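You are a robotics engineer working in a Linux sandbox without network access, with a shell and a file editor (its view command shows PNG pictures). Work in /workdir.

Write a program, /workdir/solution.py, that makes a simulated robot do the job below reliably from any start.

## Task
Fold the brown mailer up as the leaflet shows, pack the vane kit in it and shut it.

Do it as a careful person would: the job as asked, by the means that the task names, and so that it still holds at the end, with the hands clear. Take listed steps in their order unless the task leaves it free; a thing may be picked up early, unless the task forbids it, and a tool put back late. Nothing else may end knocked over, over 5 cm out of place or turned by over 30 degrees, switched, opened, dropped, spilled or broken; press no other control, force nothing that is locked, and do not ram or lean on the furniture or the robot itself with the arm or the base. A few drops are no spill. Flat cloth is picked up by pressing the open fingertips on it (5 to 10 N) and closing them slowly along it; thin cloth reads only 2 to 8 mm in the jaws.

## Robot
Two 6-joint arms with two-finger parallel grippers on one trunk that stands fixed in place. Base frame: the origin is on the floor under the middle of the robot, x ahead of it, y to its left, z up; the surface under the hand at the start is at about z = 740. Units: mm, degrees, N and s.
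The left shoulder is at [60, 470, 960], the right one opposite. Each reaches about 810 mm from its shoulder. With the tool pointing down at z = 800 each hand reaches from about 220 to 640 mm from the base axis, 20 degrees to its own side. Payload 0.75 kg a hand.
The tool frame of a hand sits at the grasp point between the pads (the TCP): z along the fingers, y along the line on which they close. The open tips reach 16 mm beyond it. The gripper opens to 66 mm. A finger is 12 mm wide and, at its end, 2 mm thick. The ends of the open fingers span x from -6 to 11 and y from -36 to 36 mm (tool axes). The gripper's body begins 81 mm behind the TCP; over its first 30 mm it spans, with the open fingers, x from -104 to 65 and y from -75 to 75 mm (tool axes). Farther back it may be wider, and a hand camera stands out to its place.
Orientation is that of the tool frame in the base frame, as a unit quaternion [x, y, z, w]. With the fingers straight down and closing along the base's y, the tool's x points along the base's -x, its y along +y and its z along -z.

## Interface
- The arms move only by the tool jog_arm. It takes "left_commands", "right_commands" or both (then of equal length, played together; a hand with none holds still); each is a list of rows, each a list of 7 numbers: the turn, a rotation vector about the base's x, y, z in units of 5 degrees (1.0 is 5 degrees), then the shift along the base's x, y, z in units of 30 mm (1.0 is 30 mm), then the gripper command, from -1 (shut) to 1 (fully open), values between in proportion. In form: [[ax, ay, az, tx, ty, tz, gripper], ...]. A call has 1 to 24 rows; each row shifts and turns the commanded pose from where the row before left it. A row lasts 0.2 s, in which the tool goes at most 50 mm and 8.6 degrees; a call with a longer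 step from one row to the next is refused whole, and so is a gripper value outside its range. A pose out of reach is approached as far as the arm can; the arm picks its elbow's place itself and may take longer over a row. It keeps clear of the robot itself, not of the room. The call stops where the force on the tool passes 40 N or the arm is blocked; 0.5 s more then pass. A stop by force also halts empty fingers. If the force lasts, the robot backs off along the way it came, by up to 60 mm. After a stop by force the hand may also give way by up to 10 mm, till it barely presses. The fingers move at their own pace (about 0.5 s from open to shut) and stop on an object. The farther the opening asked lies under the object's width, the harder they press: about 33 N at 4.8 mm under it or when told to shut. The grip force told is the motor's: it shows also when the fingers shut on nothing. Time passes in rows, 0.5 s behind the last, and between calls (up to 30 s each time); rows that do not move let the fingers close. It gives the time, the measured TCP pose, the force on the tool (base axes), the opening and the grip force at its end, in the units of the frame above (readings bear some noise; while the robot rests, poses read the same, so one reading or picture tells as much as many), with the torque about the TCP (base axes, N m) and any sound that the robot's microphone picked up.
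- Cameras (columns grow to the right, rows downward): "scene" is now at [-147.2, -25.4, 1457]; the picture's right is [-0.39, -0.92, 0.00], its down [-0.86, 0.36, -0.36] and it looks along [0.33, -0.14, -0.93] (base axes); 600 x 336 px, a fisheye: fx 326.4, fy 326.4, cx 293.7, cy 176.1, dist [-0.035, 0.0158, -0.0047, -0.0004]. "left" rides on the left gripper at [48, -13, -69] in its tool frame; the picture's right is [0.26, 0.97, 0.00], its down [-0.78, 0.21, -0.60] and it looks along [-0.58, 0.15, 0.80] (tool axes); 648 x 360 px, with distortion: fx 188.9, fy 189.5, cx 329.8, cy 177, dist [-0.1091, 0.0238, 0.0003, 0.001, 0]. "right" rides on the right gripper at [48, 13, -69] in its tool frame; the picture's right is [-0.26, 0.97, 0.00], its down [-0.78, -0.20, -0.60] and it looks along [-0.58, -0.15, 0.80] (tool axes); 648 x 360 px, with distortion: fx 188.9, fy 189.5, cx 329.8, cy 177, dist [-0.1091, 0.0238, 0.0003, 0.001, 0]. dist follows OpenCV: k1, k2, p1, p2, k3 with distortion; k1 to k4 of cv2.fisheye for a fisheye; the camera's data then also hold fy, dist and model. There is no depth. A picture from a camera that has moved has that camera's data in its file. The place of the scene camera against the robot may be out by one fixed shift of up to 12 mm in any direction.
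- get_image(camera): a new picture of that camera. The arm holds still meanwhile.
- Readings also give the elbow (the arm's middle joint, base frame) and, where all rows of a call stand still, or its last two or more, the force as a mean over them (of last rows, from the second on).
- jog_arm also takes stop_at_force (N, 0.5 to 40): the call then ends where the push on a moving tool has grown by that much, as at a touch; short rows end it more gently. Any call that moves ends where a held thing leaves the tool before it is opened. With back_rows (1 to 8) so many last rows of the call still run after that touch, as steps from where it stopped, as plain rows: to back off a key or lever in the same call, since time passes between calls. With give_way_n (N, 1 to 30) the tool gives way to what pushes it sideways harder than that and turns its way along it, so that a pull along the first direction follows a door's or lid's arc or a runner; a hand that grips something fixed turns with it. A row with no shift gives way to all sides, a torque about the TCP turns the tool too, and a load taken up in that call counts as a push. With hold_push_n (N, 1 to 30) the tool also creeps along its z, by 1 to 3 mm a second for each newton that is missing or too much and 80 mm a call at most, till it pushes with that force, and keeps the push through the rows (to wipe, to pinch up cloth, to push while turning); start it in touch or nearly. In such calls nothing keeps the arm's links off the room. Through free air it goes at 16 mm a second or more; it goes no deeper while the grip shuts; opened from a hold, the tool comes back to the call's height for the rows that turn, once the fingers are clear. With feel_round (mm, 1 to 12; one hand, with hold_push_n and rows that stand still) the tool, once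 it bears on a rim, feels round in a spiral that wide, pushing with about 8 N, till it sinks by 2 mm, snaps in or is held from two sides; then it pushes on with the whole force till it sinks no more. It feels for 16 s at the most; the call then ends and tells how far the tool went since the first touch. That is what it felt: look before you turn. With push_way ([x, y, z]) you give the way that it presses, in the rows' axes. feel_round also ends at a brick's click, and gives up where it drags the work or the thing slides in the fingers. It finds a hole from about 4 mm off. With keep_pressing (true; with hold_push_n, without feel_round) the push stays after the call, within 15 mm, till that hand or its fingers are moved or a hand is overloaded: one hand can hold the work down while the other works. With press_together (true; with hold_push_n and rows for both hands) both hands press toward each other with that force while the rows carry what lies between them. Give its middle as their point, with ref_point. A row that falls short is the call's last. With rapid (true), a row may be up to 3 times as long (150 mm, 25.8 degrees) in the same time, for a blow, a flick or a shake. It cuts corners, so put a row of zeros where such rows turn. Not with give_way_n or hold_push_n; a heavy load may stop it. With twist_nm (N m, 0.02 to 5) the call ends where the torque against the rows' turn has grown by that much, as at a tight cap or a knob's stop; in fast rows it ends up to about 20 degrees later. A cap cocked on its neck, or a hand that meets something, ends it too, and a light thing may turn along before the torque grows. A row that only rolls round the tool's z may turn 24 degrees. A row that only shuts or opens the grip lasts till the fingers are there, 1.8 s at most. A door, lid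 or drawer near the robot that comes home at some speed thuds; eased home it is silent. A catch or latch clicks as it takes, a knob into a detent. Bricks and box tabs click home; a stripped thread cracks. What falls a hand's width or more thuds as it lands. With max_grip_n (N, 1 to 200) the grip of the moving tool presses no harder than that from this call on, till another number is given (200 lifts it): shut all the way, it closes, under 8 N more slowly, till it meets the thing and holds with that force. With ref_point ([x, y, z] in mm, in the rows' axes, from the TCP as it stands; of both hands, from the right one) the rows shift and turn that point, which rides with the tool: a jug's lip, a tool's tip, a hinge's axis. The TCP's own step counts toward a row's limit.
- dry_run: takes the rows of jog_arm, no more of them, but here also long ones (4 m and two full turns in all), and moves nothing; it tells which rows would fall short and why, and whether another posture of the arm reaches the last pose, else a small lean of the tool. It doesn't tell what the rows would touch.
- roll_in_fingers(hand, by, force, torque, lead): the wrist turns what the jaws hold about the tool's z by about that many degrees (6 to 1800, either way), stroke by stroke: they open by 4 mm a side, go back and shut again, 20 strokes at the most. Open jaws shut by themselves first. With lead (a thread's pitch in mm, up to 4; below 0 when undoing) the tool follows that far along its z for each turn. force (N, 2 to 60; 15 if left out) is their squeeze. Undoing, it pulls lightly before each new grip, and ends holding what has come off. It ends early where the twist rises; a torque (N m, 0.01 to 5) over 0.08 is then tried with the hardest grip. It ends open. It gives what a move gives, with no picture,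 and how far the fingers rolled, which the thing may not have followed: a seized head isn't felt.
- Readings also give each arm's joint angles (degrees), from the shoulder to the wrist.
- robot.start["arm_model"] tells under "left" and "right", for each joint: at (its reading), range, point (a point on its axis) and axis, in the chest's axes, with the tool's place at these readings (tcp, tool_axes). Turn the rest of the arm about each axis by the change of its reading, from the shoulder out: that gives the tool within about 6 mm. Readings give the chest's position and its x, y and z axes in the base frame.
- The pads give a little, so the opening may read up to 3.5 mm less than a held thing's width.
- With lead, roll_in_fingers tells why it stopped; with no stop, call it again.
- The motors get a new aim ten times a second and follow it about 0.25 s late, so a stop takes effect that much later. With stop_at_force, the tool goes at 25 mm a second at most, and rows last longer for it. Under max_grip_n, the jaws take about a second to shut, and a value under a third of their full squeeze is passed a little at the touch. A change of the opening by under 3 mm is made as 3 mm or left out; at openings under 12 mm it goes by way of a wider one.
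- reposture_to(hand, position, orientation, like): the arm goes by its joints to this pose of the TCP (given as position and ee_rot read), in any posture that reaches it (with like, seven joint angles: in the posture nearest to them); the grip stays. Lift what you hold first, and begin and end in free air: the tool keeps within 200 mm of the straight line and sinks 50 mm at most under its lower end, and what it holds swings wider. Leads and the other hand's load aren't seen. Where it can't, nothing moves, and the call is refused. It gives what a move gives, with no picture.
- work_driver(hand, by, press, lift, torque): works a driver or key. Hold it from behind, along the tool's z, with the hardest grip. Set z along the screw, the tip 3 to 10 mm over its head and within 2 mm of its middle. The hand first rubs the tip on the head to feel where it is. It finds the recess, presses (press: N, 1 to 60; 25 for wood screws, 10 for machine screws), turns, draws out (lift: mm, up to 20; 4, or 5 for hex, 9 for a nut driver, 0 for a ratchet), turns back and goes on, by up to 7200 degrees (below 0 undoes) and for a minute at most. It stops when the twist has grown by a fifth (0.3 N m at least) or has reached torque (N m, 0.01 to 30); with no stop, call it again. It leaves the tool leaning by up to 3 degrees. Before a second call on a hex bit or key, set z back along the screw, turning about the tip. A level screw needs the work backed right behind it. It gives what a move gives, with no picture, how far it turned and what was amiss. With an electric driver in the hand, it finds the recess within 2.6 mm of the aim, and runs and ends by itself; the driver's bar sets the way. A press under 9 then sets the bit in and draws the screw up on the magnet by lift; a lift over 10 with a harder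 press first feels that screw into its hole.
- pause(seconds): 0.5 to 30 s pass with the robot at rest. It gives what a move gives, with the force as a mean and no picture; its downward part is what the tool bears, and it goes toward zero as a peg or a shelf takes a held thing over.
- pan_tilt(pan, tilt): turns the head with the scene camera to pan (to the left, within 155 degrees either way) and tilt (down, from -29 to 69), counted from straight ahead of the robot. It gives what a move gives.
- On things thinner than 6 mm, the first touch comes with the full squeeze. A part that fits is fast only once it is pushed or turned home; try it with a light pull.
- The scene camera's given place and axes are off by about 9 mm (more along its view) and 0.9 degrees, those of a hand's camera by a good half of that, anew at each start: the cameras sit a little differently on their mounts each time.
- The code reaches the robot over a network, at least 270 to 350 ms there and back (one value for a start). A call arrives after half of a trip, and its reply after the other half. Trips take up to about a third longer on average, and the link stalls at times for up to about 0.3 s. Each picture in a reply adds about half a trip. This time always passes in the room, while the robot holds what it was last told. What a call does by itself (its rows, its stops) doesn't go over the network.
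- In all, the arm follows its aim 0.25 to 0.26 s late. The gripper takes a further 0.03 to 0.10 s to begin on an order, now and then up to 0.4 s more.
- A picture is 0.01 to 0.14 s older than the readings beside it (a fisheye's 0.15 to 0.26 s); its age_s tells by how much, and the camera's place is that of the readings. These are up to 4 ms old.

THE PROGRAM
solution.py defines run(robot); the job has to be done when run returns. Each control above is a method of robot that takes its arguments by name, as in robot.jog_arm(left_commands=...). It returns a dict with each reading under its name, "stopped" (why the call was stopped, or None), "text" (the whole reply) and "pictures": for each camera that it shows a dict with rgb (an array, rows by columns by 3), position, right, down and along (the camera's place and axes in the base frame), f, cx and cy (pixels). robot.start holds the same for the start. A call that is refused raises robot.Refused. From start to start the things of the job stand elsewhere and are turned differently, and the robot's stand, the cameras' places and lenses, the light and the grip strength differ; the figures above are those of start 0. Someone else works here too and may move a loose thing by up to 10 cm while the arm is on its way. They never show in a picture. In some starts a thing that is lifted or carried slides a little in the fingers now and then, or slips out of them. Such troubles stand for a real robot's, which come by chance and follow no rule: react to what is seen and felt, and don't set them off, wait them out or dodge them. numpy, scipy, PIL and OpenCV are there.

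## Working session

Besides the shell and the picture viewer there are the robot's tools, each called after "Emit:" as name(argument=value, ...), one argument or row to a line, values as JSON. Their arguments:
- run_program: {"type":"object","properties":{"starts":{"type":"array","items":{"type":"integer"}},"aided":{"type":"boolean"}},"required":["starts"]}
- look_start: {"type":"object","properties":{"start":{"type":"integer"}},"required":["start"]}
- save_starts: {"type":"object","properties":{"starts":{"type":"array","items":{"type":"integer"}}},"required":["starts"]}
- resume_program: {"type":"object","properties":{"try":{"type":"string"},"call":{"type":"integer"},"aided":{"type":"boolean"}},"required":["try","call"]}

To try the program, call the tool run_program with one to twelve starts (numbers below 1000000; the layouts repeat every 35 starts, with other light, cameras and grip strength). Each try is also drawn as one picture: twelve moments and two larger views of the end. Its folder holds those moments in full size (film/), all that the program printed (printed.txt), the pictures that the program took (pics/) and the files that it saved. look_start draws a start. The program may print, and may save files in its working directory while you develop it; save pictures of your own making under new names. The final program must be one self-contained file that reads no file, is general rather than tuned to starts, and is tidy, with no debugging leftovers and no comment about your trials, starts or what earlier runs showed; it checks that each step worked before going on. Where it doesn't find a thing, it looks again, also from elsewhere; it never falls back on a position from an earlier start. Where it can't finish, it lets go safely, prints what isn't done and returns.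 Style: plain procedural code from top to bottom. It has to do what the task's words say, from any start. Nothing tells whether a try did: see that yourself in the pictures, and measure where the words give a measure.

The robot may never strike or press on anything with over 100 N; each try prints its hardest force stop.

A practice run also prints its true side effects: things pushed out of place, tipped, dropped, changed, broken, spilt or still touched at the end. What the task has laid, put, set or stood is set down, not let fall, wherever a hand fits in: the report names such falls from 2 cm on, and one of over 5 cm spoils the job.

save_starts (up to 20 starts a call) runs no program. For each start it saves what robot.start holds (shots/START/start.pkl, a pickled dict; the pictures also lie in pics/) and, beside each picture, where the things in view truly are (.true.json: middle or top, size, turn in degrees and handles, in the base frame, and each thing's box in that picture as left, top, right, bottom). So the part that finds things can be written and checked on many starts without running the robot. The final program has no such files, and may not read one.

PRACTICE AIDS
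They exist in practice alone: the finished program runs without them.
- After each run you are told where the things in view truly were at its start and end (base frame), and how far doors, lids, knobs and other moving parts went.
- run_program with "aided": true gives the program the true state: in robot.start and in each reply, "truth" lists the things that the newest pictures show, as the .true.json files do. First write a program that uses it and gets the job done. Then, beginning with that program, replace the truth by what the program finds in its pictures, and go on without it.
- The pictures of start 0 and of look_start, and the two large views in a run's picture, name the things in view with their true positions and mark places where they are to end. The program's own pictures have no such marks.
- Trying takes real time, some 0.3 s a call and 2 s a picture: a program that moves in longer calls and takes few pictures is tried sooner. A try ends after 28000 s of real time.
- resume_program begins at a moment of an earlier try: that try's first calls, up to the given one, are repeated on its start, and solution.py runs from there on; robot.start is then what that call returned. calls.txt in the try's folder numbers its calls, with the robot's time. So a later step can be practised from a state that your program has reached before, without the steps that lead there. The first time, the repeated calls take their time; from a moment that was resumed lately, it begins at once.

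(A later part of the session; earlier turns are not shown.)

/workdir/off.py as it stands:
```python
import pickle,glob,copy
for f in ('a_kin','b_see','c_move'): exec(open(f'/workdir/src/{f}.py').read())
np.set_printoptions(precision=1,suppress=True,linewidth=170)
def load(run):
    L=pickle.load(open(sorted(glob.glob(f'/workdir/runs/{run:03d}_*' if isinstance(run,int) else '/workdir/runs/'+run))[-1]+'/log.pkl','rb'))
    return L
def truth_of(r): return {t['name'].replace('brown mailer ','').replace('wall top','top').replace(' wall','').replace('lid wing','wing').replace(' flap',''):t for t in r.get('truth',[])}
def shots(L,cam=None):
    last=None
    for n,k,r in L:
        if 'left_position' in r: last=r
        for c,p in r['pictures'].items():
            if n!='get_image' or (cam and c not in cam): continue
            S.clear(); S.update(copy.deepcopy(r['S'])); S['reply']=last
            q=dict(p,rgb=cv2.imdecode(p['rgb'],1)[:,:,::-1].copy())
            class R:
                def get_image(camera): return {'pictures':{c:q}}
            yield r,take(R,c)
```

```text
truly, parts that move: brown mailer right inner wall turns from 90 (shut) to 0 (open) degrees: 0 at the start, 0 to 109.1 on the way, 93.2 at the end; brown mailer right back ear turns from 90 (shut) to 0 (open) degrees: 0 at the start, -25.3 to 172 on the way, 89.5 at the end; brown mailer right wall top turns from 90 (shut) to 0 (open) degrees: 0 at the start, 0 to 99 on the way, 86 at the end; brown mailer right outer wall turns from 90 (shut) to 0 (open) degrees: -0 at the start, -0 to 90.5 on the way, 89.5 at the end; brown mailer right lid wing turns from 90 (shut) to 0 (open) degrees: 0 at the start, -10.9 to 172 on the way, 89.6 at the end; brown mailer left back ear turns from 90 (shut)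 to 0 (open) degrees: 0 at the start, -26.8 to 172 on the way, 90.1 at the end; brown mailer left wall top turns from 90 (shut) to 0 (open) degrees: 0 at the start, -0.3 to 98.6 on the way, 86.4 at the end; brown mailer left inner wall turns from 90 (shut) to 0 (open) degrees: 0 at the start, 0 to 111.3 on the way, 92.9 at the end
mode nowipe
[266] left clicks 0 lo=90 lt=70 li=108 back=86 M374,-2,-92,0
[294] fold_side: the tabs of the left side wall do not click
[330] left clicks 2 lo=90 lt=82 li=98 back=88 M372,0,-91,0
[369] fold_side: the right side wall has sprung open
[397] right clicks 2 ro=90 rt=81 ri=98 back=89 M370,6,-91,0
The mailer is folded, packed and shut.

start 41: the program ran to its end; ended at 1093 s after 512 calls; force stops 0; side effects: none; picture: runs/088_start41/film.png
truly, at the start (base frame, mm): brown mailer middle [320.0, 171.0, 741.0], turned -94.0 degrees; vane kit middle [383.0, -142.0, 753.0], turned -114.0 degrees; brown mailer inside top [324.0, 171.0, 743.0], turned -94.0 degrees; brown mailer left back ear middle [405.0, 274.0, 741.0], turned to 0.0 degrees (shut 90.0, open 0.0); brown mailer left outer wall middle [328.0, 286.0, 741.0], turned to -0.0 degrees (shut 90.0, open 0.0); brown mailer left wall top middle [330.0, 316.0, 741.0], turned to 0.0 degrees (shut 90.0, open 0.0); brown mailer left lid wing middle [484.0, 257.0, 741.0], turned to 0.0 degrees (shut 90.0, open 0.0); brown mailer back wall middle [399.0, 166.0, 741.0], turned to -0.0 degrees (shut 90.0, open 0.0); brown mailer left inner wall middle [332.0, 345.0, 741.0], turned to 0.0 degrees (shut 90.0, open 0.0); brown mailer lid middle [477.0, 161.0, 741.0], turned to -0.0 degrees (shut 90.0, open 0.0); brown mailer left front ear middle [250.0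, 284.0, 741.0], turned to -0.0 degrees (shut 90.0, open 0.0); brown mailer front wall middle [242.0, 176.0, 741.0], turned to 0.0 degrees (shut 90.0, open 0.0); brown mailer right inner wall middle [309.0, -3.0, 741.0], turned to 0.0 degrees (shut 90.0, open 0.0); brown mailer right wall top middle [311.0, 27.0, 741.0], turned to 0.0 degrees (shut 90.0, open 0.0); brown mailer tuck flap middle [550.0, 156.0, 741.0], turned to -0.0 degrees (shut 90.0, open 0.0); brown mailer right back ear middle [391.0, 59.0, 741.0], turned to 0.0 degrees (shut 90.0, open 0.0)
truly, at the end (base frame, mm): brown mailer middle [377.0, 0.0, 741.0], turned -89.0 degrees; vane kit middle [381.0, -2.0, 756.0], turned -97.0 degrees; brown mailer left wall top middle [376.0, 85.0, 795.0], turned to 86.0 degrees (shut 90.0, open 0.0); brown mailer right wall top middle [378.0, -86.0, 795.0], turned to 87.7 degrees (shut 90.0, open 0.0); brown mailer left outer wall middle [376.0, 88.0, 768.0], turned to 89.5 degrees (shut 90.0, open 0.0); brown mailer right front ear middle [348.0, -86.0, 767.0], turned to 89.4 degrees (shut 90.0, open 0.0); brown mailer left lid wing middle [377.0, 76.0, 773.0], turned to 91.6 degrees (shut 90.0, open 0.0); brown mailer right inner wall middle [378.0, -82.0, 769.0], turned to 91.5 degrees (shut 90.0, open 0.0); brown mailer right lid wing middle [378.0, -77.0, 773.0], turned to 90.1 degrees (shut 90.0, open 0.0); brown mailer right back ear middle [407.0, -85.0, 766.0], turned to 89.5 degrees (shut 90.0, open 0.0); brown mailer lid middle [378.0, 0.0, 792.0], turned to 91.4 degrees (shut 90.0, open 0.0); brown mailer front wall middle [324.0, -1.0, 768.0], turned to 89.3 degrees (shut 90.0, open 0.0); brown mailer tuck flap middle [327.0, -1.0, 767.0], turned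 to 88.1 degrees (shut 90.0, open 0.0); brown mailer back wall middle [429.0, 0.0, 768.0], turned to 91.2 degrees (shut 90.0, open 0.0)
truly, parts that move: brown mailer left back ear turns from 90 (shut) to 0 (open) degrees: 0 at the start, -31.1 to 172 on the way, 90 at the end; brown mailer left outer wall turns from 90 (shut) to 0 (open) degrees: -0 at the start, -0.1 to 90.5 on the way, 89.5 at the end; brown mailer left wall top turns from 90 (shut) to 0 (open) degrees: 0 at the start, -0.3 to 97.5 on the way, 86 at the end; brown mailer left lid wing turns from 90 (shut) to 0 (open) degrees: 0 at the start, -2.1 to 172 on the way, 91.6 at the end; brown mailer back wall turns from 90 (shut) to 0 (open) degrees: -0 at the start, -0.1 to 147.4 on the way, 91.2 at the end; brown mailer left inner wall turns from 90 (shut) to 0 (open) degrees: 0 at the start, 0 to 110.8 on the way, 93.2 at the end; brown mailer lid turns from 90 (shut) to 0 (open) degrees: -0 at the start, -39.5 to 91.4 on the way, 91.4 at the end; brown mailer left front ear turns from 90 (shut) to 0 (open) degrees: -0 at the start, -35.4 to 172 on the way, 89.4 at the end
mode nowipe
[263] left clicks 0 lo=90 lt=70 li=105 back=86 M375,-3,-89,0
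[292] fold_side: the tabs of the left side wall do not click
[324] left clicks 2 lo=90 lt=82 li=98 back=88 M373,3,-88,0
[364] right clicks 0 ro=90 rt=79 ri=100 back=88 M376,6,-87,0
The mailer is folded, packed and shut.

start 43: the program ran to its end; ended at 1114 s after 557 calls; force stops 0; side effects: none; picture: runs/088_start43/film.png
truly, at the start (base frame, mm): brown mailer middle [308.0, 133.0, 741.0], turned -65.0 degrees; vane kit middle [412.0, -183.0, 753.0], turned 142.0 degrees; brown mailer inside top [311.0, 135.0, 743.0], turned -65.0 degrees; brown mailer right inner wall middle [382.0, -24.0, 741.0], turned to 0.0 degrees (shut 90.0, open 0.0); brown mailer left lid wing middle [409.0, 287.0, 741.0], turned to 0.0 degrees (shut 90.0, open 0.0); brown mailer left back ear middle [332.0, 264.0, 741.0], turned to 0.0 degrees (shut 90.0, open 0.0); brown mailer right wall top middle [369.0, 2.0, 741.0], turned to 0.0 degrees (shut 90.0, open 0.0); brown mailer back wall middle [379.0, 167.0, 741.0], turned to -0.0 degrees (shut 90.0, open 0.0); brown mailer lid middle [449.0, 200.0, 741.0], turned to -0.0 degrees (shut 90.0, open 0.0); brown mailer right front ear middle [283.0, 3.0, 741.0], turned to -0.0 degrees (shut 90.0, open 0.0); brown mailer right outer wall middle [357.0, 29.0, 741.0], turned to -0.0 degrees (shut 90.0, open 0.0); brown mailer left outer wall middle [259.0, 237.0, 741.0], turned to -0.0 degrees (shut 90.0, open 0.0); brown mailer tuck flap middle [516.0, 231.0, 741.0], turned to -0.0 degrees (shut 90.0, open 0.0); brown mailer left wall top middle [246.0, 264.0, 741.0], turned to 0.0 degrees (shut 90.0, open 0.0); brown mailer left inner wall middle [234.0, 291.0, 741.0], turned to 0.0 degrees (shut 90.0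, open 0.0); brown mailer right back ear middle [424.0, 69.0, 741.0], turned to 0.0 degrees (shut 90.0, open 0.0)
truly, at the end (base frame, mm): brown mailer middle [386.0, -8.0, 741.0], turned -90.0 degrees; vane kit middle [383.0, -14.0, 756.0], turned 82.0 degrees; brown mailer right wall top middle [386.0, -93.0, 795.0], turned to 87.9 degrees (shut 90.0, open 0.0); brown mailer right front ear middle [356.0, -93.0, 767.0], turned to 89.4 degrees (shut 90.0, open 0.0); brown mailer right outer wall middle [386.0, -96.0, 768.0], turned to 89.5 degrees (shut 90.0, open 0.0); brown mailer left wall top middle [387.0, 77.0, 795.0], turned to 84.2 degrees (shut 90.0, open 0.0); brown mailer right inner wall middle [386.0, -89.0, 769.0], turned to 91.3 degrees (shut 90.0, open 0.0); brown mailer left outer wall middle [387.0, 81.0, 768.0], turned to 89.5 degrees (shut 90.0, open 0.0); brown mailer left lid wing middle [387.0, 69.0, 773.0], turned to 91.1 degrees (shut 90.0, open 0.0); brown mailer lid middle [387.0, -8.0, 792.0], turned to 91.3 degrees (shut 90.0, open 0.0); brown mailer front wall middle [333.0, -8.0, 768.0], turned to 89.2 degrees (shut 90.0, open 0.0); brown mailer tuck flap middle [336.0, -8.0, 767.0], turned to 88.2 degrees (shut 90.0, open 0.0); brown mailer back wall middle [438.0, -8.0, 768.0], turned to 91.3 degrees (shut 90.0, open 0.0)
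truly, parts that move: brown mailer right inner wall turns from 90 (shut) to 0 (open) degrees: 0 at the start, 0 to 109.1 on the way, 91.3 at the end; brown mailer left lid wing turns from 90 (shut) to 0 (open) degrees: 0 at the start, 0 to 172 on the way, 91.1 at the end; brown mailer left back ear turns from 90 (shut) to 0 (open) degrees: 0 at the start, -23.5 to 172 on the way, 90 at the end; brown mailer right wall top turns from 90 (shut) to 0 (open) degrees: 0 at the start, -0.3 to 98.8 on the way, 87.9 at the end; brown mailer back wall turns from 90 (shut) to 0 (open) degrees: -0 at the start, -0 to 144.8 on the way, 91.3 at the end; brown mailer lid turns from 90 (shut) to 0 (open) degrees: -0 at the start, -40.7 to 91.3 on the way, 91.3 at the end; brown mailer right front ear turns from 90 (shut) to 0 (open) degrees: -0 at the start, -24.3 to 172 on the way, 89.4 at the end; brown mailer right outer wall turns from 90 (shut) to 0 (open) degrees: -0 at the start, -0 to 90.5 on the way, 89.5 at the end
mode nowipe
[274] fold_side: the left side wall has sprung open
[304] left clicks 2 lo=90 lt=80 li=99 back=88 M378,5,-90,0
[342] right clicks 0 ro=90 rt=79 ri=100 back=88 M381,5,-88,0
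[480] shut_lid: the tuck flap does not go in
The mailer is folded, packed and shut.

start 45: the program ran to its end; ended at 1073 s after 492 calls; force stops 0; side effects: none; picture: runs/088_start45/film.png
truly, at the start (base frame, mm): brown mailer middle [424.0, 195.0, 741.0], turned -61.0 degrees; vane kit middle [557.0, -49.0, 753.0], turned -82.0 degrees; brown mailer inside top [428.0, 197.0, 743.0], turned -61.0 degrees; brown mailer left inner wall middle [340.0, 347.0, 741.0], turned to 0.0 degrees (shut 90.0, open 0.0); brown mailer left wall top middle [354.0, 321.0, 741.0], turned to 0.0 degrees (shut 90.0, open 0.0); brown mailer left outer wall middle [368.0, 295.0, 741.0], turned to -0.0 degrees (shut 90.0, open 0.0); brown mailer left back ear middle [440.0, 326.0, 741.0], turned to 0.0 degrees (shut 90.0, open 0.0); brown mailer left front ear middle [304.0, 251.0, 741.0], turned to -0.0 degrees (shut 90.0, open 0.0); brown mailer left lid wing middle [515.0, 355.0, 741.0], turned to 0.0 degrees (shut 90.0, open 0.0); brown mailer back wall middle [493.0, 233.0, 741.0], turned to -0.0 degrees (shut 90.0, open 0.0); brown mailer front wall middle [355.0, 156.0, 741.0], turned to 0.0 degrees (shut 90.0, open 0.0); brown mailer lid middle [561.0, 270.0, 741.0], turned to -0.0 degrees (shut 90.0, open 0.0); brown mailer right front ear middle [408.0, 63.0, 741.0], turned to -0.0 degrees (shut 90.0, open 0.0); brown mailer tuck flap middle [625.0, 306.0, 741.0], turned to -0.0 degrees (shut 90.0, open 0.0); brown mailer right back ear middle [544.0, 138.0, 741.0], turned to 0.0 degrees (shut 90.0, open 0.0); brown mailer right outer wall middle [480.0, 94.0, 741.0], turned to -0.0 degrees (shut 90.0, open 0.0)
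truly, at the end (base frame, mm): brown mailer middle [367.0, -1.0, 741.0], turned -93.0 degrees; vane kit middle [369.0, -3.0, 756.0], turned -97.0 degrees; brown mailer right wall top middle [363.0, -86.0, 795.0], turned to 88.0 degrees (shut 90.0, open 0.0); brown mailer left wall top middle [371.0, 85.0, 795.0], turned to 85.3 degrees (shut 90.0, open 0.0); brown mailer right outer wall middle [363.0, -89.0, 768.0], turned to 89.5 degrees (shut 90.0, open 0.0); brown mailer left outer wall middle [372.0, 88.0, 768.0], turned to 89.5 degrees (shut 90.0, open 0.0); brown mailer right front ear middle [333.0, -84.0, 767.0], turned to 89.4 degrees (shut 90.0, open 0.0); brown mailer right inner wall middle [363.0, -82.0, 769.0], turned to 91.2 degrees (shut 90.0, open 0.0); brown mailer right lid wing middle [364.0, -77.0, 773.0], turned to 91.8 degrees (shut 90.0, open 0.0); brown mailer left lid wing middle [372.0, 76.0, 773.0], turned to 91.4 degrees (shut 90.0, open 0.0); brown mailer right back ear middle [392.0, -87.0, 766.0], turned to 89.5 degrees (shut 90.0, open 0.0); brown mailer lid middle [368.0, -1.0, 792.0], turned to 91.4 degrees (shut 90.0, open 0.0); brown mailer front wall middle [314.0, 2.0, 768.0], turned to 89.3 degrees (shut 90.0, open 0.0); brown mailer tuck flap middle [317.0, 2.0, 767.0], turned to 88.1 degrees (shut 90.0, open 0.0); brown mailer back wall middle [419.0, -3.0, 768.0], turned to 91.2 degrees (shut 90.0, open 0.0)
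truly, parts that move: brown mailer left inner wall turns from 90 (shut) to 0 (open) degrees: 0 at the start, 0 to 110.4 on the way, 93.9 at the end; brown mailer left wall top turns from 90 (shut) to 0 (open) degrees: 0 at the start, -0.3 to 96.6 on the way, 85.3 at the end; brown mailer left outer wall turns from 90 (shut) to 0 (open) degrees: -0 at the start, -0.1 to 90.5 on the way, 89.5 at the end; brown mailer left back ear turns from 90 (shut) to 0 (open) degrees: 0 at the start, -23.9 to 172 on the way, 90 at the end; brown mailer left front ear turns from 90 (shut) to 0 (open) degrees: -0 at the start, -34.7 to 172 on the way, 89.4 at the end; brown mailer left lid wing turns from 90 (shut) to 0 (open) degrees: 0 at the start, -0.4 to 172 on the way, 91.4 at the end; brown mailer back wall turns from 90 (shut) to 0 (open) degrees: -0 at the start, -0.1 to 145 on the way, 91.2 at the end; brown mailer front wall turns from 90 (shut) to 0 (open) degrees: 0 at the start, 0 to 150.1 on the way, 89.3 at the end
mode nowipe
[270] fold_side: the left side wall has sprung open
[305] left clicks 2 lo=90 lt=80 li=99 back=88 M368,3,-90,0
[343] right clicks 0 ro=90 rt=80 ri=99 back=88 M371,2,-90,0
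The mailer is folded, packed and shut.

start 53: the program ran to its end; ended at 939 s after 458 calls; force stops 0; side effects: none; picture: runs/088_start53/film.png
truly, at the start (base frame, mm): brown mailer middle [258.0, 177.0, 741.0], turned -127.0 degrees; vane kit middle [347.0, -116.0, 753.0], turned 18.0 degrees; brown mailer inside top [261.0, 175.0, 743.0], turned -127.0 degrees; brown mailer right lid wing middle [326.0, 6.0, 741.0], turned to 0.0 degrees (shut 90.0, open 0.0); brown mailer lid middle [383.0, 83.0, 741.0], turned to -0.0 degrees (shut 90.0, open 0.0); brown mailer tuck flap middle [442.0, 39.0, 741.0], turned to -0.0 degrees (shut 90.0, open 0.0); brown mailer right back ear middle [256.0, 44.0, 741.0], turned to 0.0 degrees (shut 90.0, open 0.0); brown mailer back wall middle [321.0, 130.0, 741.0], turned to -0.0 degrees (shut 90.0, open 0.0); brown mailer left wall top middle [345.0, 293.0, 741.0], turned to 0.0 degrees (shut 90.0, open 0.0); brown mailer left inner wall middle [362.0, 317.0, 741.0], turned to 0.0 degrees (shut 90.0, open 0.0); brown mailer left outer wall middle [327.0, 269.0, 741.0], turned to -0.0 degrees (shut 90.0, open 0.0); brown mailer left lid wing middle [441.0, 160.0, 741.0], turned to 0.0 degrees (shut 90.0, open 0.0); brown mailer left back ear middle [385.0, 217.0, 741.0], turned to 0.0 degrees (shut 90.0, open 0.0); brown mailer left front ear middle [260.0, 310.0, 741.0], turned to -0.0 degrees (shut 90.0, open 0.0); brown mailer right outer wall middle [189.0, 85.0, 741.0], turned to -0.0 degrees (shut 90.0, open 0.0); brown mailer front wall middle [195.0, 224.0, 741.0], turned to 0.0 degrees (shut 90.0, open 0.0)
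truly, at the end (base frame, mm): brown mailer middle [373.0, -6.0, 741.0], turned -90.0 degrees; vane kit middle [376.0, -4.0, 756.0], turned -98.0 degrees; brown mailer right wall top middle [374.0, -91.0, 795.0], turned to 85.6 degrees (shut 90.0, open 0.0); brown mailer left wall top middle [373.0, 80.0, 795.0], turned to 85.4 degrees (shut 90.0, open 0.0); brown mailer right front ear middle [344.0, -91.0, 767.0], turned to 89.4 degrees (shut 90.0, open 0.0); brown mailer right outer wall middle [374.0, -94.0, 768.0], turned to 89.5 degrees (shut 90.0, open 0.0); brown mailer right inner wall middle [374.0, -87.0, 769.0], turned to 93.6 degrees (shut 90.0, open 0.0); brown mailer right lid wing middle [374.0, -82.0, 773.0], turned to 91.0 degrees (shut 90.0, open 0.0); brown mailer left outer wall middle [373.0, 83.0, 768.0], turned to 89.5 degrees (shut 90.0, open 0.0); brown mailer right back ear middle [403.0, -91.0, 766.0], turned to 89.5 degrees (shut 90.0, open 0.0); brown mailer left lid wing middle [374.0, 71.0, 773.0], turned to 91.0 degrees (shut 90.0, open 0.0); brown mailer lid middle [374.0, -6.0, 792.0], turned to 91.2 degrees (shut 90.0, open 0.0); brown mailer front wall middle [321.0, -6.0, 768.0], turned to 89.2 degrees (shut 90.0, open 0.0); brown mailer tuck flap middle [324.0, -6.0, 767.0], turned to 88.3 degrees (shut 90.0, open 0.0); leaflet middle [653.0, 188.0, 873.0], turned -88.0 degrees; brown mailer back wall middle [425.0, -5.0, 768.0], turned to 91.3 degrees (shut 90.0, open 0.0)
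truly, parts that move: brown mailer right lid wing turns from 90 (shut) to 0 (open) degrees: 0 at the start, -11.9 to 172 on the way, 91 at the end; brown mailer lid turns from 90 (shut) to 0 (open) degrees: -0 at the start, -43.2 to 91.3 on the way, 91.2 at the end; brown mailer tuck flap turns from 90 (shut) to 0 (open) degrees: -0 at the start, -0 to 127.1 on the way, 88.3 at the end; brown mailer right back ear turns from 90 (shut) to 0 (open) degrees: 0 at the start, -22.6 to 172 on the way, 89.5 at the end; brown mailer back wall turns from 90 (shut) to 0 (open) degrees: -0 at the start, -0 to 145.9 on the way, 91.3 at the end; brown mailer left wall top turns from 90 (shut) to 0 (open) degrees: 0 at the start, -0.3 to 94.7 on the way, 85.4 at the end; brown mailer left inner wall turns from 90 (shut) to 0 (open) degrees: 0 at the start, 0 to 110.7 on the way, 93.8 at the end; brown mailer left outer wall turns from 90 (shut) to 0 (open) degrees: -0 at the start, -0.1 to 90.5 on the way, 89.5 at the end
mode stuck
[262] left clicks 2 lo=90 lt=81 li=98 back=88 M368,2,-91,0
[307] right clicks 2 ro=90 rt=81 ri=98 back=89 M370,0,-91,0
The mailer is folded, packed and shut.

start 58: the program ran to its end; ended at 997 s after 461 calls; force stops 0; side effects: none; picture: runs/088_start58/film.png
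truly, at the start (base frame, mm): brown mailer middle [338.0, 181.0, 741.0], turned -100.0 degrees; vane kit middle [308.0, -68.0, 753.0], turned 72.0 degrees; brown mailer inside top [342.0, 181.0, 743.0], turned -100.0 degrees; brown mailer left back ear middle [433.0, 273.0, 741.0], turned to 0.0 degrees (shut 90.0, open 0.0); brown mailer left inner wall middle [369.0, 353.0, 741.0], turned to 0.0 degrees (shut 90.0, open 0.0); brown mailer left wall top middle [363.0, 324.0, 741.0], turned to 0.0 degrees (shut 90.0, open 0.0); brown mailer left outer wall middle [358.0, 294.0, 741.0], turned to -0.0 degrees (shut 90.0, open 0.0); brown mailer left lid wing middle [509.0, 248.0, 741.0], turned to 0.0 degrees (shut 90.0, open 0.0); brown mailer left front ear middle [280.0, 301.0, 741.0], turned to -0.0 degrees (shut 90.0, open 0.0); brown mailer right inner wall middle [307.0, 10.0, 741.0], turned to 0.0 degrees (shut 90.0, open 0.0); brown mailer back wall middle [416.0, 167.0, 741.0], turned to -0.0 degrees (shut 90.0, open 0.0); brown mailer right wall top middle [312.0, 39.0, 741.0], turned to 0.0 degrees (shut 90.0, open 0.0); brown mailer right outer wall middle [317.0, 68.0, 741.0], turned to -0.0 degrees (shut 90.0, open 0.0); brown mailer lid middle [492.0, 153.0, 741.0], turned to -0.0 degrees (shut 90.0, open 0.0); brown mailer right front ear middle [242.0, 89.0, 741.0], turned to -0.0 degrees (shut 90.0, open 0.0); brown mailer right back ear middle [395.0, 61.0, 741.0], turned to 0.0 degrees (shut 90.0, open 0.0)
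truly, at the end (base frame, mm): brown mailer middle [389.0, 1.0, 741.0], turned -89.0 degrees; vane kit middle [390.0, -4.0, 756.0], turned 86.0 degrees; brown mailer left wall top middle [388.0, 87.0, 795.0], turned to 87.0 degrees (shut 90.0, open 0.0); brown mailer right wall top middle [390.0, -84.0, 795.0], turned to 84.9 degrees (shut 90.0, open 0.0); brown mailer left outer wall middle [388.0, 90.0, 768.0], turned to 89.5 degrees (shut 90.0, open 0.0); brown mailer left lid wing middle [389.0, 78.0, 773.0], turned to 92.3 degrees (shut 90.0, open 0.0); brown mailer right front ear middle [360.0, -84.0, 767.0], turned to 89.4 degrees (shut 90.0, open 0.0); brown mailer right outer wall middle [390.0, -87.0, 768.0], turned to 89.5 degrees (shut 90.0, open 0.0); brown mailer right inner wall middle [390.0, -80.0, 769.0], turned to 94.3 degrees (shut 90.0, open 0.0); brown mailer right lid wing middle [391.0, -75.0, 773.0], turned to 91.5 degrees (shut 90.0, open 0.0); brown mailer lid middle [390.0, 1.0, 792.0], turned to 91.4 degrees (shut 90.0, open 0.0); brown mailer front wall middle [336.0, 1.0, 768.0], turned to 89.2 degrees (shut 90.0, open 0.0); brown mailer tuck flap middle [339.0, 1.0, 767.0], turned to 88.2 degrees (shut 90.0, open 0.0); brown mailer back wall middle [441.0, 2.0, 768.0], turned to 91.2 degrees (shut 90.0, open 0.0); leaflet middle [710.0, 130.0, 873.0], turned -83.0 degrees
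truly, parts that move: brown mailer left back ear turns from 90 (shut) to 0 (open) degrees: 0 at the start, -21.2 to 172 on the way, 89.5 at the end; brown mailer left inner wall turns from 90 (shut) to 0 (open) degrees: 0 at the start, 0 to 109.2 on the way, 92.2 at the end; brown mailer left wall top turns from 90 (shut) to 0 (open) degrees: 0 at the start, -0.3 to 96.1 on the way, 87 at the end; brown mailer left outer wall turns from 90 (shut) to 0 (open) degrees: -0 at the start, -0.1 to 90.5 on the way, 89.5 at the end; brown mailer left lid wing turns from 90 (shut) to 0 (open) degrees: 0 at the start, -0.3 to 172 on the way, 92.3 at the end; brown mailer left front ear turns from 90 (shut) to 0 (open) degrees: -0 at the start, -28.1 to 172 on the way, 89.4 at the end; brown mailer right inner wall turns from 90 (shut) to 0 (open) degrees: 0 at the start, 0 to 110.8 on the way, 94.3 at the end; brown mailer back wall turns from 90 (shut) to 0 (open) degrees: -0 at the start, -0 to 144 on the way, 91.2 at the end
mode stuck
[271] left clicks 2 lo=90 lt=81 li=98 back=88 M383,-1,-90,0
[314] right clicks 2 ro=90 rt=81 ri=98 back=89 M384,2,-90,0
The mailer is folded, packed and shut.

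start 63: the program ran to its end; ended at 1128 s after 529 calls; force stops 0; side effects: none; picture: runs/088_start63/film.png
truly, at the start (base frame, mm): brown mailer middle [302.0, 135.0, 741.0], turned -94.0 degrees; vane kit middle [419.0, -75.0, 753.0], turned 5.0 degrees; brown mailer inside top [306.0, 135.0, 743.0], turned -94.0 degrees; brown mailer right back ear middle [371.0, 21.0, 741.0], turned to 0.0 degrees (shut 90.0, open 0.0); brown mailer right wall top middle [291.0, -10.0, 741.0], turned to 0.0 degrees (shut 90.0, open 0.0); brown mailer right inner wall middle [289.0, -39.0, 741.0], turned to 0.0 degrees (shut 90.0, open 0.0); brown mailer right outer wall middle [293.0, 20.0, 741.0], turned to -0.0 degrees (shut 90.0, open 0.0); brown mailer right lid wing middle [452.0, 27.0, 741.0], turned to 0.0 degrees (shut 90.0, open 0.0); brown mailer left back ear middle [388.0, 236.0, 741.0], turned to 0.0 degrees (shut 90.0, open 0.0); brown mailer left lid wing middle [467.0, 219.0, 741.0], turned to 0.0 degrees (shut 90.0, open 0.0); brown mailer right front ear middle [217.0, 33.0, 741.0], turned to -0.0 degrees (shut 90.0, open 0.0); brown mailer back wall middle [381.0, 129.0, 741.0], turned to -0.0 degrees (shut 90.0, open 0.0); brown mailer left inner wall middle [316.0, 309.0, 741.0], turned to 0.0 degrees (shut 90.0, open 0.0); brown mailer left wall top middle [313.0, 279.0, 741.0], turned to 0.0 degrees (shut 90.0, open 0.0); brown mailer left outer wall middle [311.0, 250.0, 741.0], turned to -0.0 degrees (shut 90.0, open 0.0); brown mailer lid middle [458.0, 123.0, 741.0], turned to -0.0 degrees (shut 90.0, open 0.0)
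truly, at the end (base frame, mm): brown mailer middle [376.0, 4.0, 741.0], turned -89.0 degrees; vane kit middle [377.0, -2.0, 756.0], turned -96.0 degrees; brown mailer left wall top middle [376.0, 89.0, 795.0], turned to 85.5 degrees (shut 90.0, open 0.0); brown mailer right wall top middle [377.0, -81.0, 795.0], turned to 87.8 degrees (shut 90.0, open 0.0); brown mailer left outer wall middle [376.0, 92.0, 768.0], turned to 89.5 degrees (shut 90.0, open 0.0); brown mailer right front ear middle [347.0, -82.0, 767.0], turned to 89.4 degrees (shut 90.0, open 0.0); brown mailer right outer wall middle [377.0, -85.0, 768.0], turned to 89.5 degrees (shut 90.0, open 0.0); brown mailer left lid wing middle [376.0, 80.0, 773.0], turned to 91.9 degrees (shut 90.0, open 0.0); brown mailer right inner wall middle [377.0, -77.0, 769.0], turned to 91.5 degrees (shut 90.0, open 0.0); brown mailer right lid wing middle [378.0, -73.0, 773.0], turned to 91.4 degrees (shut 90.0, open 0.0); brown mailer right back ear middle [406.0, -81.0, 766.0], turned to 89.5 degrees (shut 90.0, open 0.0); brown mailer lid middle [377.0, 4.0, 792.0], turned to 91.4 degrees (shut 90.0, open 0.0); brown mailer front wall middle [324.0, 3.0, 768.0], turned to 89.3 degrees (shut 90.0, open 0.0); brown mailer tuck flap middle [327.0, 3.0, 767.0], turned to 88.0 degrees (shut 90.0, open 0.0); brown mailer back wall middle [428.0, 4.0, 768.0], turned to 91.1 degrees (shut 90.0, open 0.0); leaflet middle [682.0, 79.0, 873.0], turned -89.0 degrees
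truly, parts that move: brown mailer right back ear turns from 90 (shut) to 0 (open) degrees: 0 at the start, -20.2 to 172 on the way, 89.5 at the end; brown mailer right wall top turns from 90 (shut) to 0 (open) degrees: 0 at the start, 0 to 99.3 on the way, 87.8 at the end; brown mailer right inner wall turns from 90 (shut) to 0 (open) degrees: 0 at the start, 0 to 107.6 on the way, 91.5 at the end; brown mailer right outer wall turns from 90 (shut) to 0 (open) degrees: -0 at the start, -0 to 90.5 on the way, 89.5 at the end; brown mailer right lid wing turns from 90 (shut) to 0 (open) degrees: 0 at the start, -12.7 to 172 on the way, 91.4 at the end; brown mailer left back ear turns from 90 (shut) to 0 (open) degrees: 0 at the start, -21.4 to 172 on the way, 90 at the end; brown mailer left lid wing turns from 90 (shut) to 0 (open) degrees: 0 at the start, -1.2 to 172 on the way, 91.9 at the end; brown mailer right front ear turns from 90 (shut) to 0 (open) degrees: -0 at the start, -26.5 to 172 on the way, 89.4 at the end
mode nowipe
[37] get_ready: there is nothing under the fingers
[281] left clicks 0 lo=90 lt=70 li=106 back=85 M376,-4,-91,0
[310] fold_side: the tabs of the left side wall do not click
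[343] left clicks 2 lo=90 lt=80 li=99 back=88 M375,1,-91,0
[381] right clicks 0 ro=90 rt=80 ri=100 back=88 M378,2,-90,0
The mailer is folded, packed and shut.

start 73: the program ran to its end; ended at 1011 s after 497 calls; force stops 0; side effects: none; picture: runs/088_start73/film.png
truly, at the start (base frame, mm): brown mailer middle [278.0, -43.0, 741.0], turned 29.0 degrees; vane kit middle [269.0, -213.0, 753.0], turned -155.0 degrees; brown mailer inside top [276.0, -40.0, 743.0], turned 29.0 degrees; brown mailer back wall middle [240.0, 26.0, 741.0], turned to -0.0 degrees (shut 90.0, open 0.0); brown mailer right back ear middle [334.0, 77.0, 741.0], turned to 0.0 degrees (shut 90.0, open 0.0); brown mailer right outer wall middle [379.0, 13.0, 741.0], turned to -0.0 degrees (shut 90.0, open 0.0); brown mailer right wall top middle [405.0, 27.0, 741.0], turned to 0.0 degrees (shut 90.0, open 0.0); brown mailer left front ear middle [222.0, -164.0, 741.0], turned to -0.0 degrees (shut 90.0, open 0.0); brown mailer lid middle [202.0, 93.0, 741.0], turned to -0.0 degrees (shut 90.0, open 0.0); brown mailer front wall middle [317.0, -112.0, 741.0], turned to 0.0 degrees (shut 90.0, open 0.0); brown mailer right lid wing middle [285.0, 141.0, 741.0], turned to 0.0 degrees (shut 90.0, open 0.0); brown mailer right front ear middle [410.0, -59.0, 741.0], turned to -0.0 degrees (shut 90.0, open 0.0); brown mailer right inner wall middle [430.0, 42.0, 741.0], turned to 0.0 degrees (shut 90.0, open 0.0); brown mailer left outer wall middle [178.0, -100.0, 741.0], turned to -0.0 degrees (shut 90.0, open 0.0); brown mailer tuck flap middle [166.0, 157.0, 741.0], turned to -0.0 degrees (shut 90.0, open 0.0)
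truly, at the end (base frame, mm): brown mailer middle [376.0, -5.0, 741.0], turned -87.0 degrees; vane kit middle [376.0, -8.0, 756.0], turned -94.0 degrees; brown mailer right wall top middle [381.0, -90.0, 795.0], turned to 86.8 degrees (shut 90.0, open 0.0); brown mailer left wall top middle [371.0, 80.0, 795.0], turned to 84.6 degrees (shut 90.0, open 0.0); brown mailer right front ear middle [351.0, -91.0, 767.0], turned to 89.4 degrees (shut 90.0, open 0.0); brown mailer right outer wall middle [381.0, -93.0, 768.0], turned to 89.5 degrees (shut 90.0, open 0.0); brown mailer left outer wall middle [371.0, 84.0, 768.0], turned to 89.5 degrees (shut 90.0, open 0.0); brown mailer right inner wall middle [381.0, -86.0, 769.0], turned to 92.4 degrees (shut 90.0, open 0.0); brown mailer right lid wing middle [381.0, -81.0, 773.0], turned to 90.9 degrees (shut 90.0, open 0.0); brown mailer left lid wing middle [372.0, 72.0, 773.0], turned to 91.1 degrees (shut 90.0, open 0.0); brown mailer right back ear middle [410.0, -88.0, 766.0], turned to 89.5 degrees (shut 90.0, open 0.0); brown mailer lid middle [376.0, -5.0, 792.0], turned to 91.3 degrees (shut 90.0, open 0.0); brown mailer front wall middle [323.0, -8.0, 768.0], turned to 89.1 degrees (shut 90.0, open 0.0); brown mailer tuck flap middle [326.0, -8.0, 767.0], turned to 88.2 degrees (shut 90.0, open 0.0); brown mailer back wall middle [428.0, -2.0, 768.0], turned to 91.3 degrees (shut 90.0, open 0.0)
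truly, parts that move: brown mailer back wall turns from 90 (shut) to 0 (open) degrees: -0 at the start, -0.2 to 146.4 on the way, 91.3 at the end; brown mailer right back ear turns from 90 (shut) to 0 (open) degrees: 0 at the start, -23.2 to 172 on the way, 89.5 at the end; brown mailer right outer wall turns from 90 (shut) to 0 (open) degrees: -0 at the start, -0.1 to 90.5 on the way, 89.5 at the end; brown mailer right wall top turns from 90 (shut) to 0 (open) degrees: 0 at the start, -0.3 to 98.8 on the way, 86.8 at the end; brown mailer left front ear turns from 90 (shut) to 0 (open) degrees: -0 at the start, -24.8 to 172 on the way, 89.7 at the end; brown mailer lid turns from 90 (shut) to 0 (open) degrees: -0 at the start, -40.2 to 91.3 on the way, 91.3 at the end; brown mailer front wall turns from 90 (shut) to 0 (open) degrees: 0 at the start, 0 to 147 on the way, 89.1 at the end; brown mailer right lid wing turns from 90 (shut) to 0 (open) degrees: 0 at the start, -12.6 to 172 on the way, 90.9 at the end
mode stuck
[300] left clicks 2 lo=90 lt=80 li=99 back=88 M381,-2,-90,0
[341] right clicks 2 ro=90 rt=83 ri=96 back=89 M381,-1,-91,0
The mailer is folded, packed and shut.

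start 87: the program ran to its end; ended at 1062 s after 498 calls; force stops 0; side effects: none; picture: runs/088_start87/film.png
truly, at the start (base frame, mm): brown mailer middle [389.0, 182.0, 741.0], turned -6.0 degrees; vane kit middle [281.0, -64.0, 753.0], turned -124.0 degrees; brown mailer inside top [389.0, 186.0, 743.0], turned -6.0 degrees; brown mailer front wall middle [381.0, 103.0, 741.0], turned to 0.0 degrees (shut 90.0, open 0.0); brown mailer left front ear middle [274.0, 115.0, 741.0], turned to -0.0 degrees (shut 90.0, open 0.0); brown mailer right front ear middle [488.0, 93.0, 741.0], turned to -0.0 degrees (shut 90.0, open 0.0); brown mailer back wall middle [397.0, 260.0, 741.0], turned to -0.0 degrees (shut 90.0, open 0.0); brown mailer lid middle [405.0, 337.0, 741.0], turned to -0.0 degrees (shut 90.0, open 0.0); brown mailer left outer wall middle [275.0, 193.0, 741.0], turned to -0.0 degrees (shut 90.0, open 0.0); brown mailer right lid wing middle [501.0, 328.0, 741.0], turned to 0.0 degrees (shut 90.0, open 0.0); brown mailer left lid wing middle [309.0, 348.0, 741.0], turned to 0.0 degrees (shut 90.0, open 0.0); brown mailer right back ear middle [504.0, 248.0, 741.0], turned to 0.0 degrees (shut 90.0, open 0.0); brown mailer tuck flap middle [412.0, 411.0, 741.0], turned to -0.0 degrees (shut 90.0, open 0.0); brown mailer left back ear middle [290.0, 270.0, 741.0], turned to 0.0 degrees (shut 90.0, open 0.0); brown mailer left wall top middle [245.0, 196.0, 741.0], turned to 0.0 degrees (shut 90.0, open 0.0); brown mailer right outer wall middle [503.0, 170.0, 741.0], turned to -0.0 degrees (shut 90.0, open 0.0)
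truly, at the end (base frame, mm): brown mailer middle [372.0, 0.0, 741.0], turned -89.0 degrees; vane kit middle [375.0, 1.0, 756.0], turned -98.0 degrees; brown mailer left wall top middle [370.0, 85.0, 795.0], turned to 86.0 degrees (shut 90.0, open 0.0); brown mailer right wall top middle [373.0, -85.0, 795.0], turned to 88.3 degrees (shut 90.0, open 0.0); brown mailer left outer wall middle [370.0, 89.0, 768.0], turned to 89.5 degrees (shut 90.0, open 0.0); brown mailer right front ear middle [343.0, -86.0, 767.0], turned to 89.4 degrees (shut 90.0, open 0.0); brown mailer right outer wall middle [373.0, -89.0, 768.0], turned to 89.5 degrees (shut 90.0, open 0.0); brown mailer right inner wall middle [373.0, -81.0, 769.0], turned to 90.9 degrees (shut 90.0, open 0.0); brown mailer left lid wing middle [371.0, 77.0, 773.0], turned to 91.1 degrees (shut 90.0, open 0.0); brown mailer right lid wing middle [374.0, -77.0, 773.0], turned to 91.0 degrees (shut 90.0, open 0.0); brown mailer right back ear middle [403.0, -85.0, 766.0], turned to 89.5 degrees (shut 90.0, open 0.0); brown mailer lid middle [372.0, 0.0, 792.0], turned to 91.4 degrees (shut 90.0, open 0.0); brown mailer front wall middle [319.0, -1.0, 768.0], turned to 89.3 degrees (shut 90.0, open 0.0); brown mailer tuck flap middle [322.0, -1.0, 767.0], turned to 88.1 degrees (shut 90.0, open 0.0); brown mailer back wall middle [424.0, 1.0, 768.0], turned to 91.1 degrees (shut 90.0, open 0.0)
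truly, parts that move: brown mailer front wall turns from 90 (shut) to 0 (open) degrees: 0 at the start, 0 to 150.4 on the way, 89.3 at the end; brown mailer left front ear turns from 90 (shut) to 0 (open) degrees: -0 at the start, -37.3 to 172 on the way, 89.6 at the end; brown mailer right front ear turns from 90 (shut) to 0 (open) degrees: -0 at the start, -41.2 to 172 on the way, 89.4 at the end; brown mailer back wall turns from 90 (shut) to 0 (open) degrees: -0 at the start, -0.1 to 148.5 on the way, 91.1 at the end; brown mailer lid turns from 90 (shut) to 0 (open) degrees: -0 at the start, -40.5 to 91.5 on the way, 91.4 at the end; brown mailer left outer wall turns from 90 (shut) to 0 (open) degrees: -0 at the start, -0.1 to 90.5 on the way, 89.5 at the end; brown mailer right lid wing turns from 90 (shut) to 0 (open) degrees: 0 at the start, -10.8 to 172 on the way, 91 at the end; brown mailer left lid wing turns from 90 (shut) to 0 (open) degrees: 0 at the start, 0 to 172 on the way, 91.1 at the end
mode nowipe
[282] fold_side: the left side wall has sprung open
[311] left clicks 2 lo=90 lt=82 li=98 back=88 M368,-1,-90,0
[349] right clicks 0 ro=90 rt=80 ri=99 back=88 M370,-1,-90,0
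The mailer is folded, packed and shut.

start 95: the program ran to its end; ended at 1056 s after 514 calls; force stops 0; side effects: none; picture: runs/088_start95/film.png
truly, at the start (base frame, mm): brown mailer middle [255.0, 95.0, 741.0], turned -95.0 degrees; vane kit middle [405.0, -100.0, 753.0], turned 75.0 degrees; brown mailer inside top [259.0, 95.0, 743.0], turned -95.0 degrees; brown mailer left lid wing middle [420.0, 177.0, 741.0], turned to 0.0 degrees (shut 90.0, open 0.0); brown mailer right inner wall middle [240.0, -79.0, 741.0], turned to 0.0 degrees (shut 90.0, open 0.0); brown mailer right wall top middle [243.0, -49.0, 741.0], turned to 0.0 degrees (shut 90.0, open 0.0); brown mailer left back ear middle [341.0, 196.0, 741.0], turned to 0.0 degrees (shut 90.0, open 0.0); brown mailer right outer wall middle [245.0, -20.0, 741.0], turned to -0.0 degrees (shut 90.0, open 0.0); brown mailer right back ear middle [323.0, -19.0, 741.0], turned to 0.0 degrees (shut 90.0, open 0.0); leaflet middle [667.0, 204.0, 873.0], turned -79.0 degrees; brown mailer left inner wall middle [270.0, 268.0, 741.0], turned to 0.0 degrees (shut 90.0, open 0.0); brown mailer left wall top middle [267.0, 239.0, 741.0], turned to 0.0 degrees (shut 90.0, open 0.0); brown mailer right front ear middle [168.0, -6.0, 741.0], turned to -0.0 degrees (shut 90.0, open 0.0); brown mailer left outer wall middle [265.0, 210.0, 741.0], turned to -0.0 degrees (shut 90.0, open 0.0); brown mailer right lid wing middle [404.0, -14.0, 741.0], turned to 0.0 degrees (shut 90.0, open 0.0); brown mailer back wall middle [334.0, 88.0, 741.0], turned to -0.0 degrees (shut 90.0, open 0.0)
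truly, at the end (base frame, mm): brown mailer middle [383.0, -4.0, 741.0], turned -88.0 degrees; vane kit middle [387.0, -12.0, 756.0], turned 89.0 degrees; brown mailer right wall top middle [386.0, -89.0, 795.0], turned to 87.5 degrees (shut 90.0, open 0.0); brown mailer left wall top middle [381.0, 82.0, 795.0], turned to 85.9 degrees (shut 90.0, open 0.0); brown mailer right front ear middle [356.0, -90.0, 767.0], turned to 89.4 degrees (shut 90.0, open 0.0); brown mailer right outer wall middle [386.0, -92.0, 768.0], turned to 89.5 degrees (shut 90.0, open 0.0); brown mailer left outer wall middle [381.0, 85.0, 768.0], turned to 89.5 degrees (shut 90.0, open 0.0); brown mailer right inner wall middle [385.0, -85.0, 769.0], turned to 91.7 degrees (shut 90.0, open 0.0); brown mailer left lid wing middle [381.0, 73.0, 773.0], turned to 91.0 degrees (shut 90.0, open 0.0); brown mailer right lid wing middle [386.0, -78.0, 773.0], turned to 98.1 degrees (shut 90.0, open 0.0); brown mailer right back ear middle [415.0, -88.0, 766.0], turned to 89.5 degrees (shut 90.0, open 0.0); brown mailer lid middle [383.0, -4.0, 792.0], turned to 91.2 degrees (shut 90.0, open 0.0); brown mailer front wall middle [330.0, -5.0, 768.0], turned to 89.2 degrees (shut 90.0, open 0.0); brown mailer tuck flap middle [333.0, -5.0, 767.0], turned to 88.3 degrees (shut 90.0, open 0.0); leaflet middle [667.0, 204.0, 873.0], turned -79.0 degrees; brown mailer back wall middle [435.0, -2.0, 768.0], turned to 91.3 degrees (shut 90.0, open 0.0)
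truly, parts that move: brown mailer left lid wing turns from 90 (shut) to 0 (open) degrees: 0 at the start, 0 to 172 on the way, 91 at the end; brown mailer right inner wall turns from 90 (shut) to 0 (open) degrees: 0 at the start, 0 to 107.1 on the way, 91.7 at the end; brown mailer right wall top turns from 90 (shut) to 0 (open) degrees: 0 at the start, 0 to 99 on the way, 87.5 at the end; brown mailer left back ear turns from 90 (shut) to 0 (open) degrees: 0 at the start, -33.2 to 172 on the way, 89.8 at the end; brown mailer right outer wall turns from 90 (shut) to 0 (open) degrees: -0 at the start, -0 to 90.5 on the way, 89.5 at the end; brown mailer right back ear turns from 90 (shut) to 0 (open) degrees: 0 at the start, -32.2 to 172 on the way, 89.5 at the end; brown mailer left inner wall turns from 90 (shut) to 0 (open) degrees: 0 at the start, 0 to 110.5 on the way, 93.3 at the end; brown mailer left wall top turns from 90 (shut) to 0 (open) degrees: 0 at the start, -0.3 to 98.1 on the way, 85.9 at the end
mode nowipe
[264] fold_side: the left side wall has sprung open
[298] left clicks 2 lo=90 lt=81 li=98 back=88 M382,-2,-90,0
[336] right clicks 0 ro=90 rt=80 ri=100 back=88 M383,-1,-90,0
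[394] fold_wing: the right wing is not in the jaws
The mailer is folded, packed and shut.
```

```bash
cd /workdir && python3 pin.py 88 | cut -c1-300; python3 sm.py 88 | grep -E "==|\[|!" | cut -c1-200
```

```text
088_111 l B84: [z23 F1 g16 70/110] [z23 F-2 g16 70/110] [z22 F15 g16 77/104] [z22 F-0 g16 78/102] [z21 F14 g16 79/102] [z21 F-0 g0 79/100] [z19 F2 g0 79/100] [z18 F4 g21 80/100]** [z14 F1 g0 80/99]
088_111 r B88: [z20 F6 g33 71/109] [z20 F1 g15 71/109] [z18 F17 g14 80/100]** [z14 F1 g0 81/99]
088_122 l B85: [z20 F-1 g32 75/105] [z20 F0 g14 76/104] [z19 F19 g13 81/100]** [z19 F-0 g0 81/98]
088_122 r B88: [z22 F3 g20 73/108] [z22 F-3 g20 73/107] [z22 F20 g20 74/106] [z22 F-2 g20 75/105] [z22 F16 g20 75/105] [z22 F-0 g0 77/102] [z19 F2 g0 77/102] [z17 F6 g12 79/102] [z17 F5 g13 79/102] [z10 F21 g14 82/99]** [z7 F2 g0 82/98]
088_40 l B86: [z24 F3 g17 70/110] [z24 F-2 g1 70/108]
088_40 l B85: [z21 F0 g33 69/111] [z21 F-2 g14 69/111] [z20 F16 g14 79/102] [z15 F-1 g7 81/100]** [z5 F15 g8 82/99] [z5 F3 g0 82/98]
088_40 r B88: [z21 F1 g33 71/109] [z22 F-2 g2 72/101]
088_40 r B88: [z20 F-1 g31 72/109] [z20 F-1 g14 72/109] [z18 F16 g14 81/100]** [z13 F-0 g2 81/99]
088_41 l B86: [z24 F-0 g19 70/110] [z25 F-2 g0 70/106]
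088_41 l B85: [z20 F0 g33 69/111] [z20 F-1 g14 69/111] [z18 F17 g14 81/99]** [z10 F1 g0 82/98]
088_41 r B88: [z20 F-2 g33 72/108] [z21 F-2 g0 78/102] S[z57 F16 g23 85/95]**
088_43 l B84: [z22 F3 g22 71/109] [z22 F-2 g0 70/109]
088_43 l B83: [z19 F0 g28 69/111] [z19 F-1 g12 69/111] [z18 F14 g13 75/106] [z14 F2 g9 77/104] [z5 F16 g9 81/100]** [z5 F4 g0 80/99]
088_43 r B88: [z21 F1 g28 71/109] [z21 F-2 g0 78/101] S[z56 F16 g21 85/94]**
088_45 l B85: [z20 F0 g19 70/110] [z21 F-2 g1 72/101]
088_45 l B83: [z20 F-0 g16 70/110] [z20 F-0 g16 70/110] [z20 F18 g16 74/107] [z19 F1 g16 76/104] [z19 F14 g16 76/104] [z18 F-2 g0 77/102] [z19 F-1 g0 77/102] [z19 F-0 g9 77/103] [z19 F0 g12 77/103] [z18 F19 g12 80/100]** [z12 F1 g0 80/99]
088_45 r B88: [z20 F3 g16 73/107] [z20 F-1 g0 79/100] S[z55 F15 g20 84/96]**
088_53 l B85: [z21 F0 g33 69/111] [z22 F14 g33 70/110] [z21 F-1 g1 72/103] [z18 F3 g2 72/102] [z17 F7 g29 70/110] [z17 F9 g14 70/110] [z7 F20 g13 82/98]** [z5 F2 g0 81/98]
088_53 r B88: [z21 F0 g33 72/109] [z22 F14 g33 72/108] [z21 F-2 g0 76/103] [z16 F2 g0 79/101] [z15 F5 g24 79/101] [z15 F5 g25 79/101] [z16 F30 g24 81/100]** [z14 F0 g0 81/98]
088_58 l B85: [z21 F4 g15 71/109] [z21 F14 g15 75/105] [z20 F0 g0 77/102] [z15 F2 g0 78/101] [z15 F3 g21 79/102] [z15 F8 g20 79/102] [z14 F28 g20 80/100]** [z8 F1 g0 81/98]
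088_58 r B88: [z23 F4 g28 69/111] [z23 F13 g28 70/110] [z23 F-1 g2 71/104] [z19 F5 g2 71/104] [z18 F8 g13 70/111] [z18 F9 g14 70/110] [z11 F22 g16 81/100]** [z6 F2 g0 81/99]
088_63 l B84: [z19 F0 g19 70/110] [z19 F-1 g1 71/105]
088_63 l B83: [z18 F-2 g32 69/111] [z18 F1 g14 69/111] [z8 F13 g11 80/100]** [z7 F3 g0 80/99]
088_63 r B88: [z22 F-0 g16 72/108] [z21 F-3 g0 78/101] S[z57 F15 g23 84/95]**
088_73 l B84: [z16 F-1 g33 71/109] [z15 F26 g33 72/108] [z7 F2 g0 75/105] [z11 F-2 g0 75/104] [z13 F-1 g14 78/102] [z11 F9 g14 78/102] [z6 F26 g14 80/100]** [z6 F11 g0 80/99]
088_73 r B88: [z23 F-1 g28 78/102] [z23 F11 g28 79/102] [z22 F-1 g1 79/100] [z18 F3 g1 82/99]** [z18 F3 g23 82/99] [z13 F2 g0 83/97]
088_87 l B86: [z23 F4 g31 69/111] [z23 F-1 g2 71/103]
088_87 l B85: [z17 F0 g31 69/111] [z17 F6 g13 69/111] [z11 F21 g13 81/99]** [z5 F0 g1 82/98]
088_87 r B88: [z23 F2 g31 72/108] [z23 F-2 g1 79/100] S[z55 F16 g24 85/94]**
088_95 l B86: [z22 F1 g28 70/110] [z22 F-1 g1 72/102]
088_95 l B85: [z20 F-0 g15 70/110] [z20 F-1 g15 70/110] [z19 F16 g15 73/107] [z19 F3 g15 75/105] [z19 F15 g16 76/104] [z17 F0 g0 77/102] [z17 F-0 g0 77/102] [z17 F-0 g24 77/103] [z17 F8 g12 77/103] [z14 F26 g13 81/99]** [z9 F3 g0 81/98]
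088_95 r B88: [z22 F1 g28 73/107] [z22 F-2 g0 79/100] S[z57 F16 g22 85/94]**
== 088_start111
234 fold_side left !252:raise_side:12:stopped in row 5 (left !254:pinch_side:4:stopped in row 2 (left (264 click, click) -> lo90 lt86 li94 M380,-6,-92 
386 shut_lid !434:lower_lid:13:stopped in row 5 (righ [435 the tuck flap does not go in] -> L36 T72 M399,-17,-83 
== 088_start122
396 shut_lid !452:lower_lid:11:stopped in row 2 (righ -> L91 T88 M363,-3,-89 
== 088_start40
236 fold_side left [294 the tabs of the left side wall do not click] -> lo90 lt70 li107 M373,0,-91 
339 fold_side right [369 the right side wall has sprung open] -> ro51 rt56 ri58 M371,1,-92 
== 088_start41
231 fold_side left !250:pinch_side:4:stopped in row 2 (left [292 the tabs of the left side wall do not click] -> lo89 lt76 li94 M372,2,-88 
== 088_start43
245 fold_side left [274 the left side wall has sprung open] -> lo51 lt49 li63 lbe88 M381,-1,-91 
425 shut_lid !474:lower_lid:11:stopped in row 2 (righ !479:lower_lid:13:stopped in row 5 (righ [480 the tuck flap does not go in] -> B91 L36 T75 M395,-3,-87 
== 088_start45
240 fold_side left [270 the left side wall has sprung open] -> lo51 lt54 li58 lbe87 M372,0,-92 
== 088_start53
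== 088_start58
== 088_start63
0 get_ready [37 there is nothing under the fingers] ->  M302,135,-94 s0.13
251 fold_side left [310 the tabs of the left side wall do not click] -> lo89 lt74 li98 M376,-2,-91 
== 088_start73
427 shut_lid !473:lower_lid:11:stopped in row 2 (righ -> B91 L91 T88 M376,-5,-87 
== 088_start87
253 fold_side left [282 the left side wall has sprung open] -> lo51 lt54 li59 lbe88 M375,6,-91 
== 088_start95
233 fold_side left [264 the left side wall has sprung open] -> lo51 lt54 li58 lbe87 M379,-4,-90 
381 fold_wing right [394 the right wing is not in the jaws] -> rw96 M394,8,-86 
```

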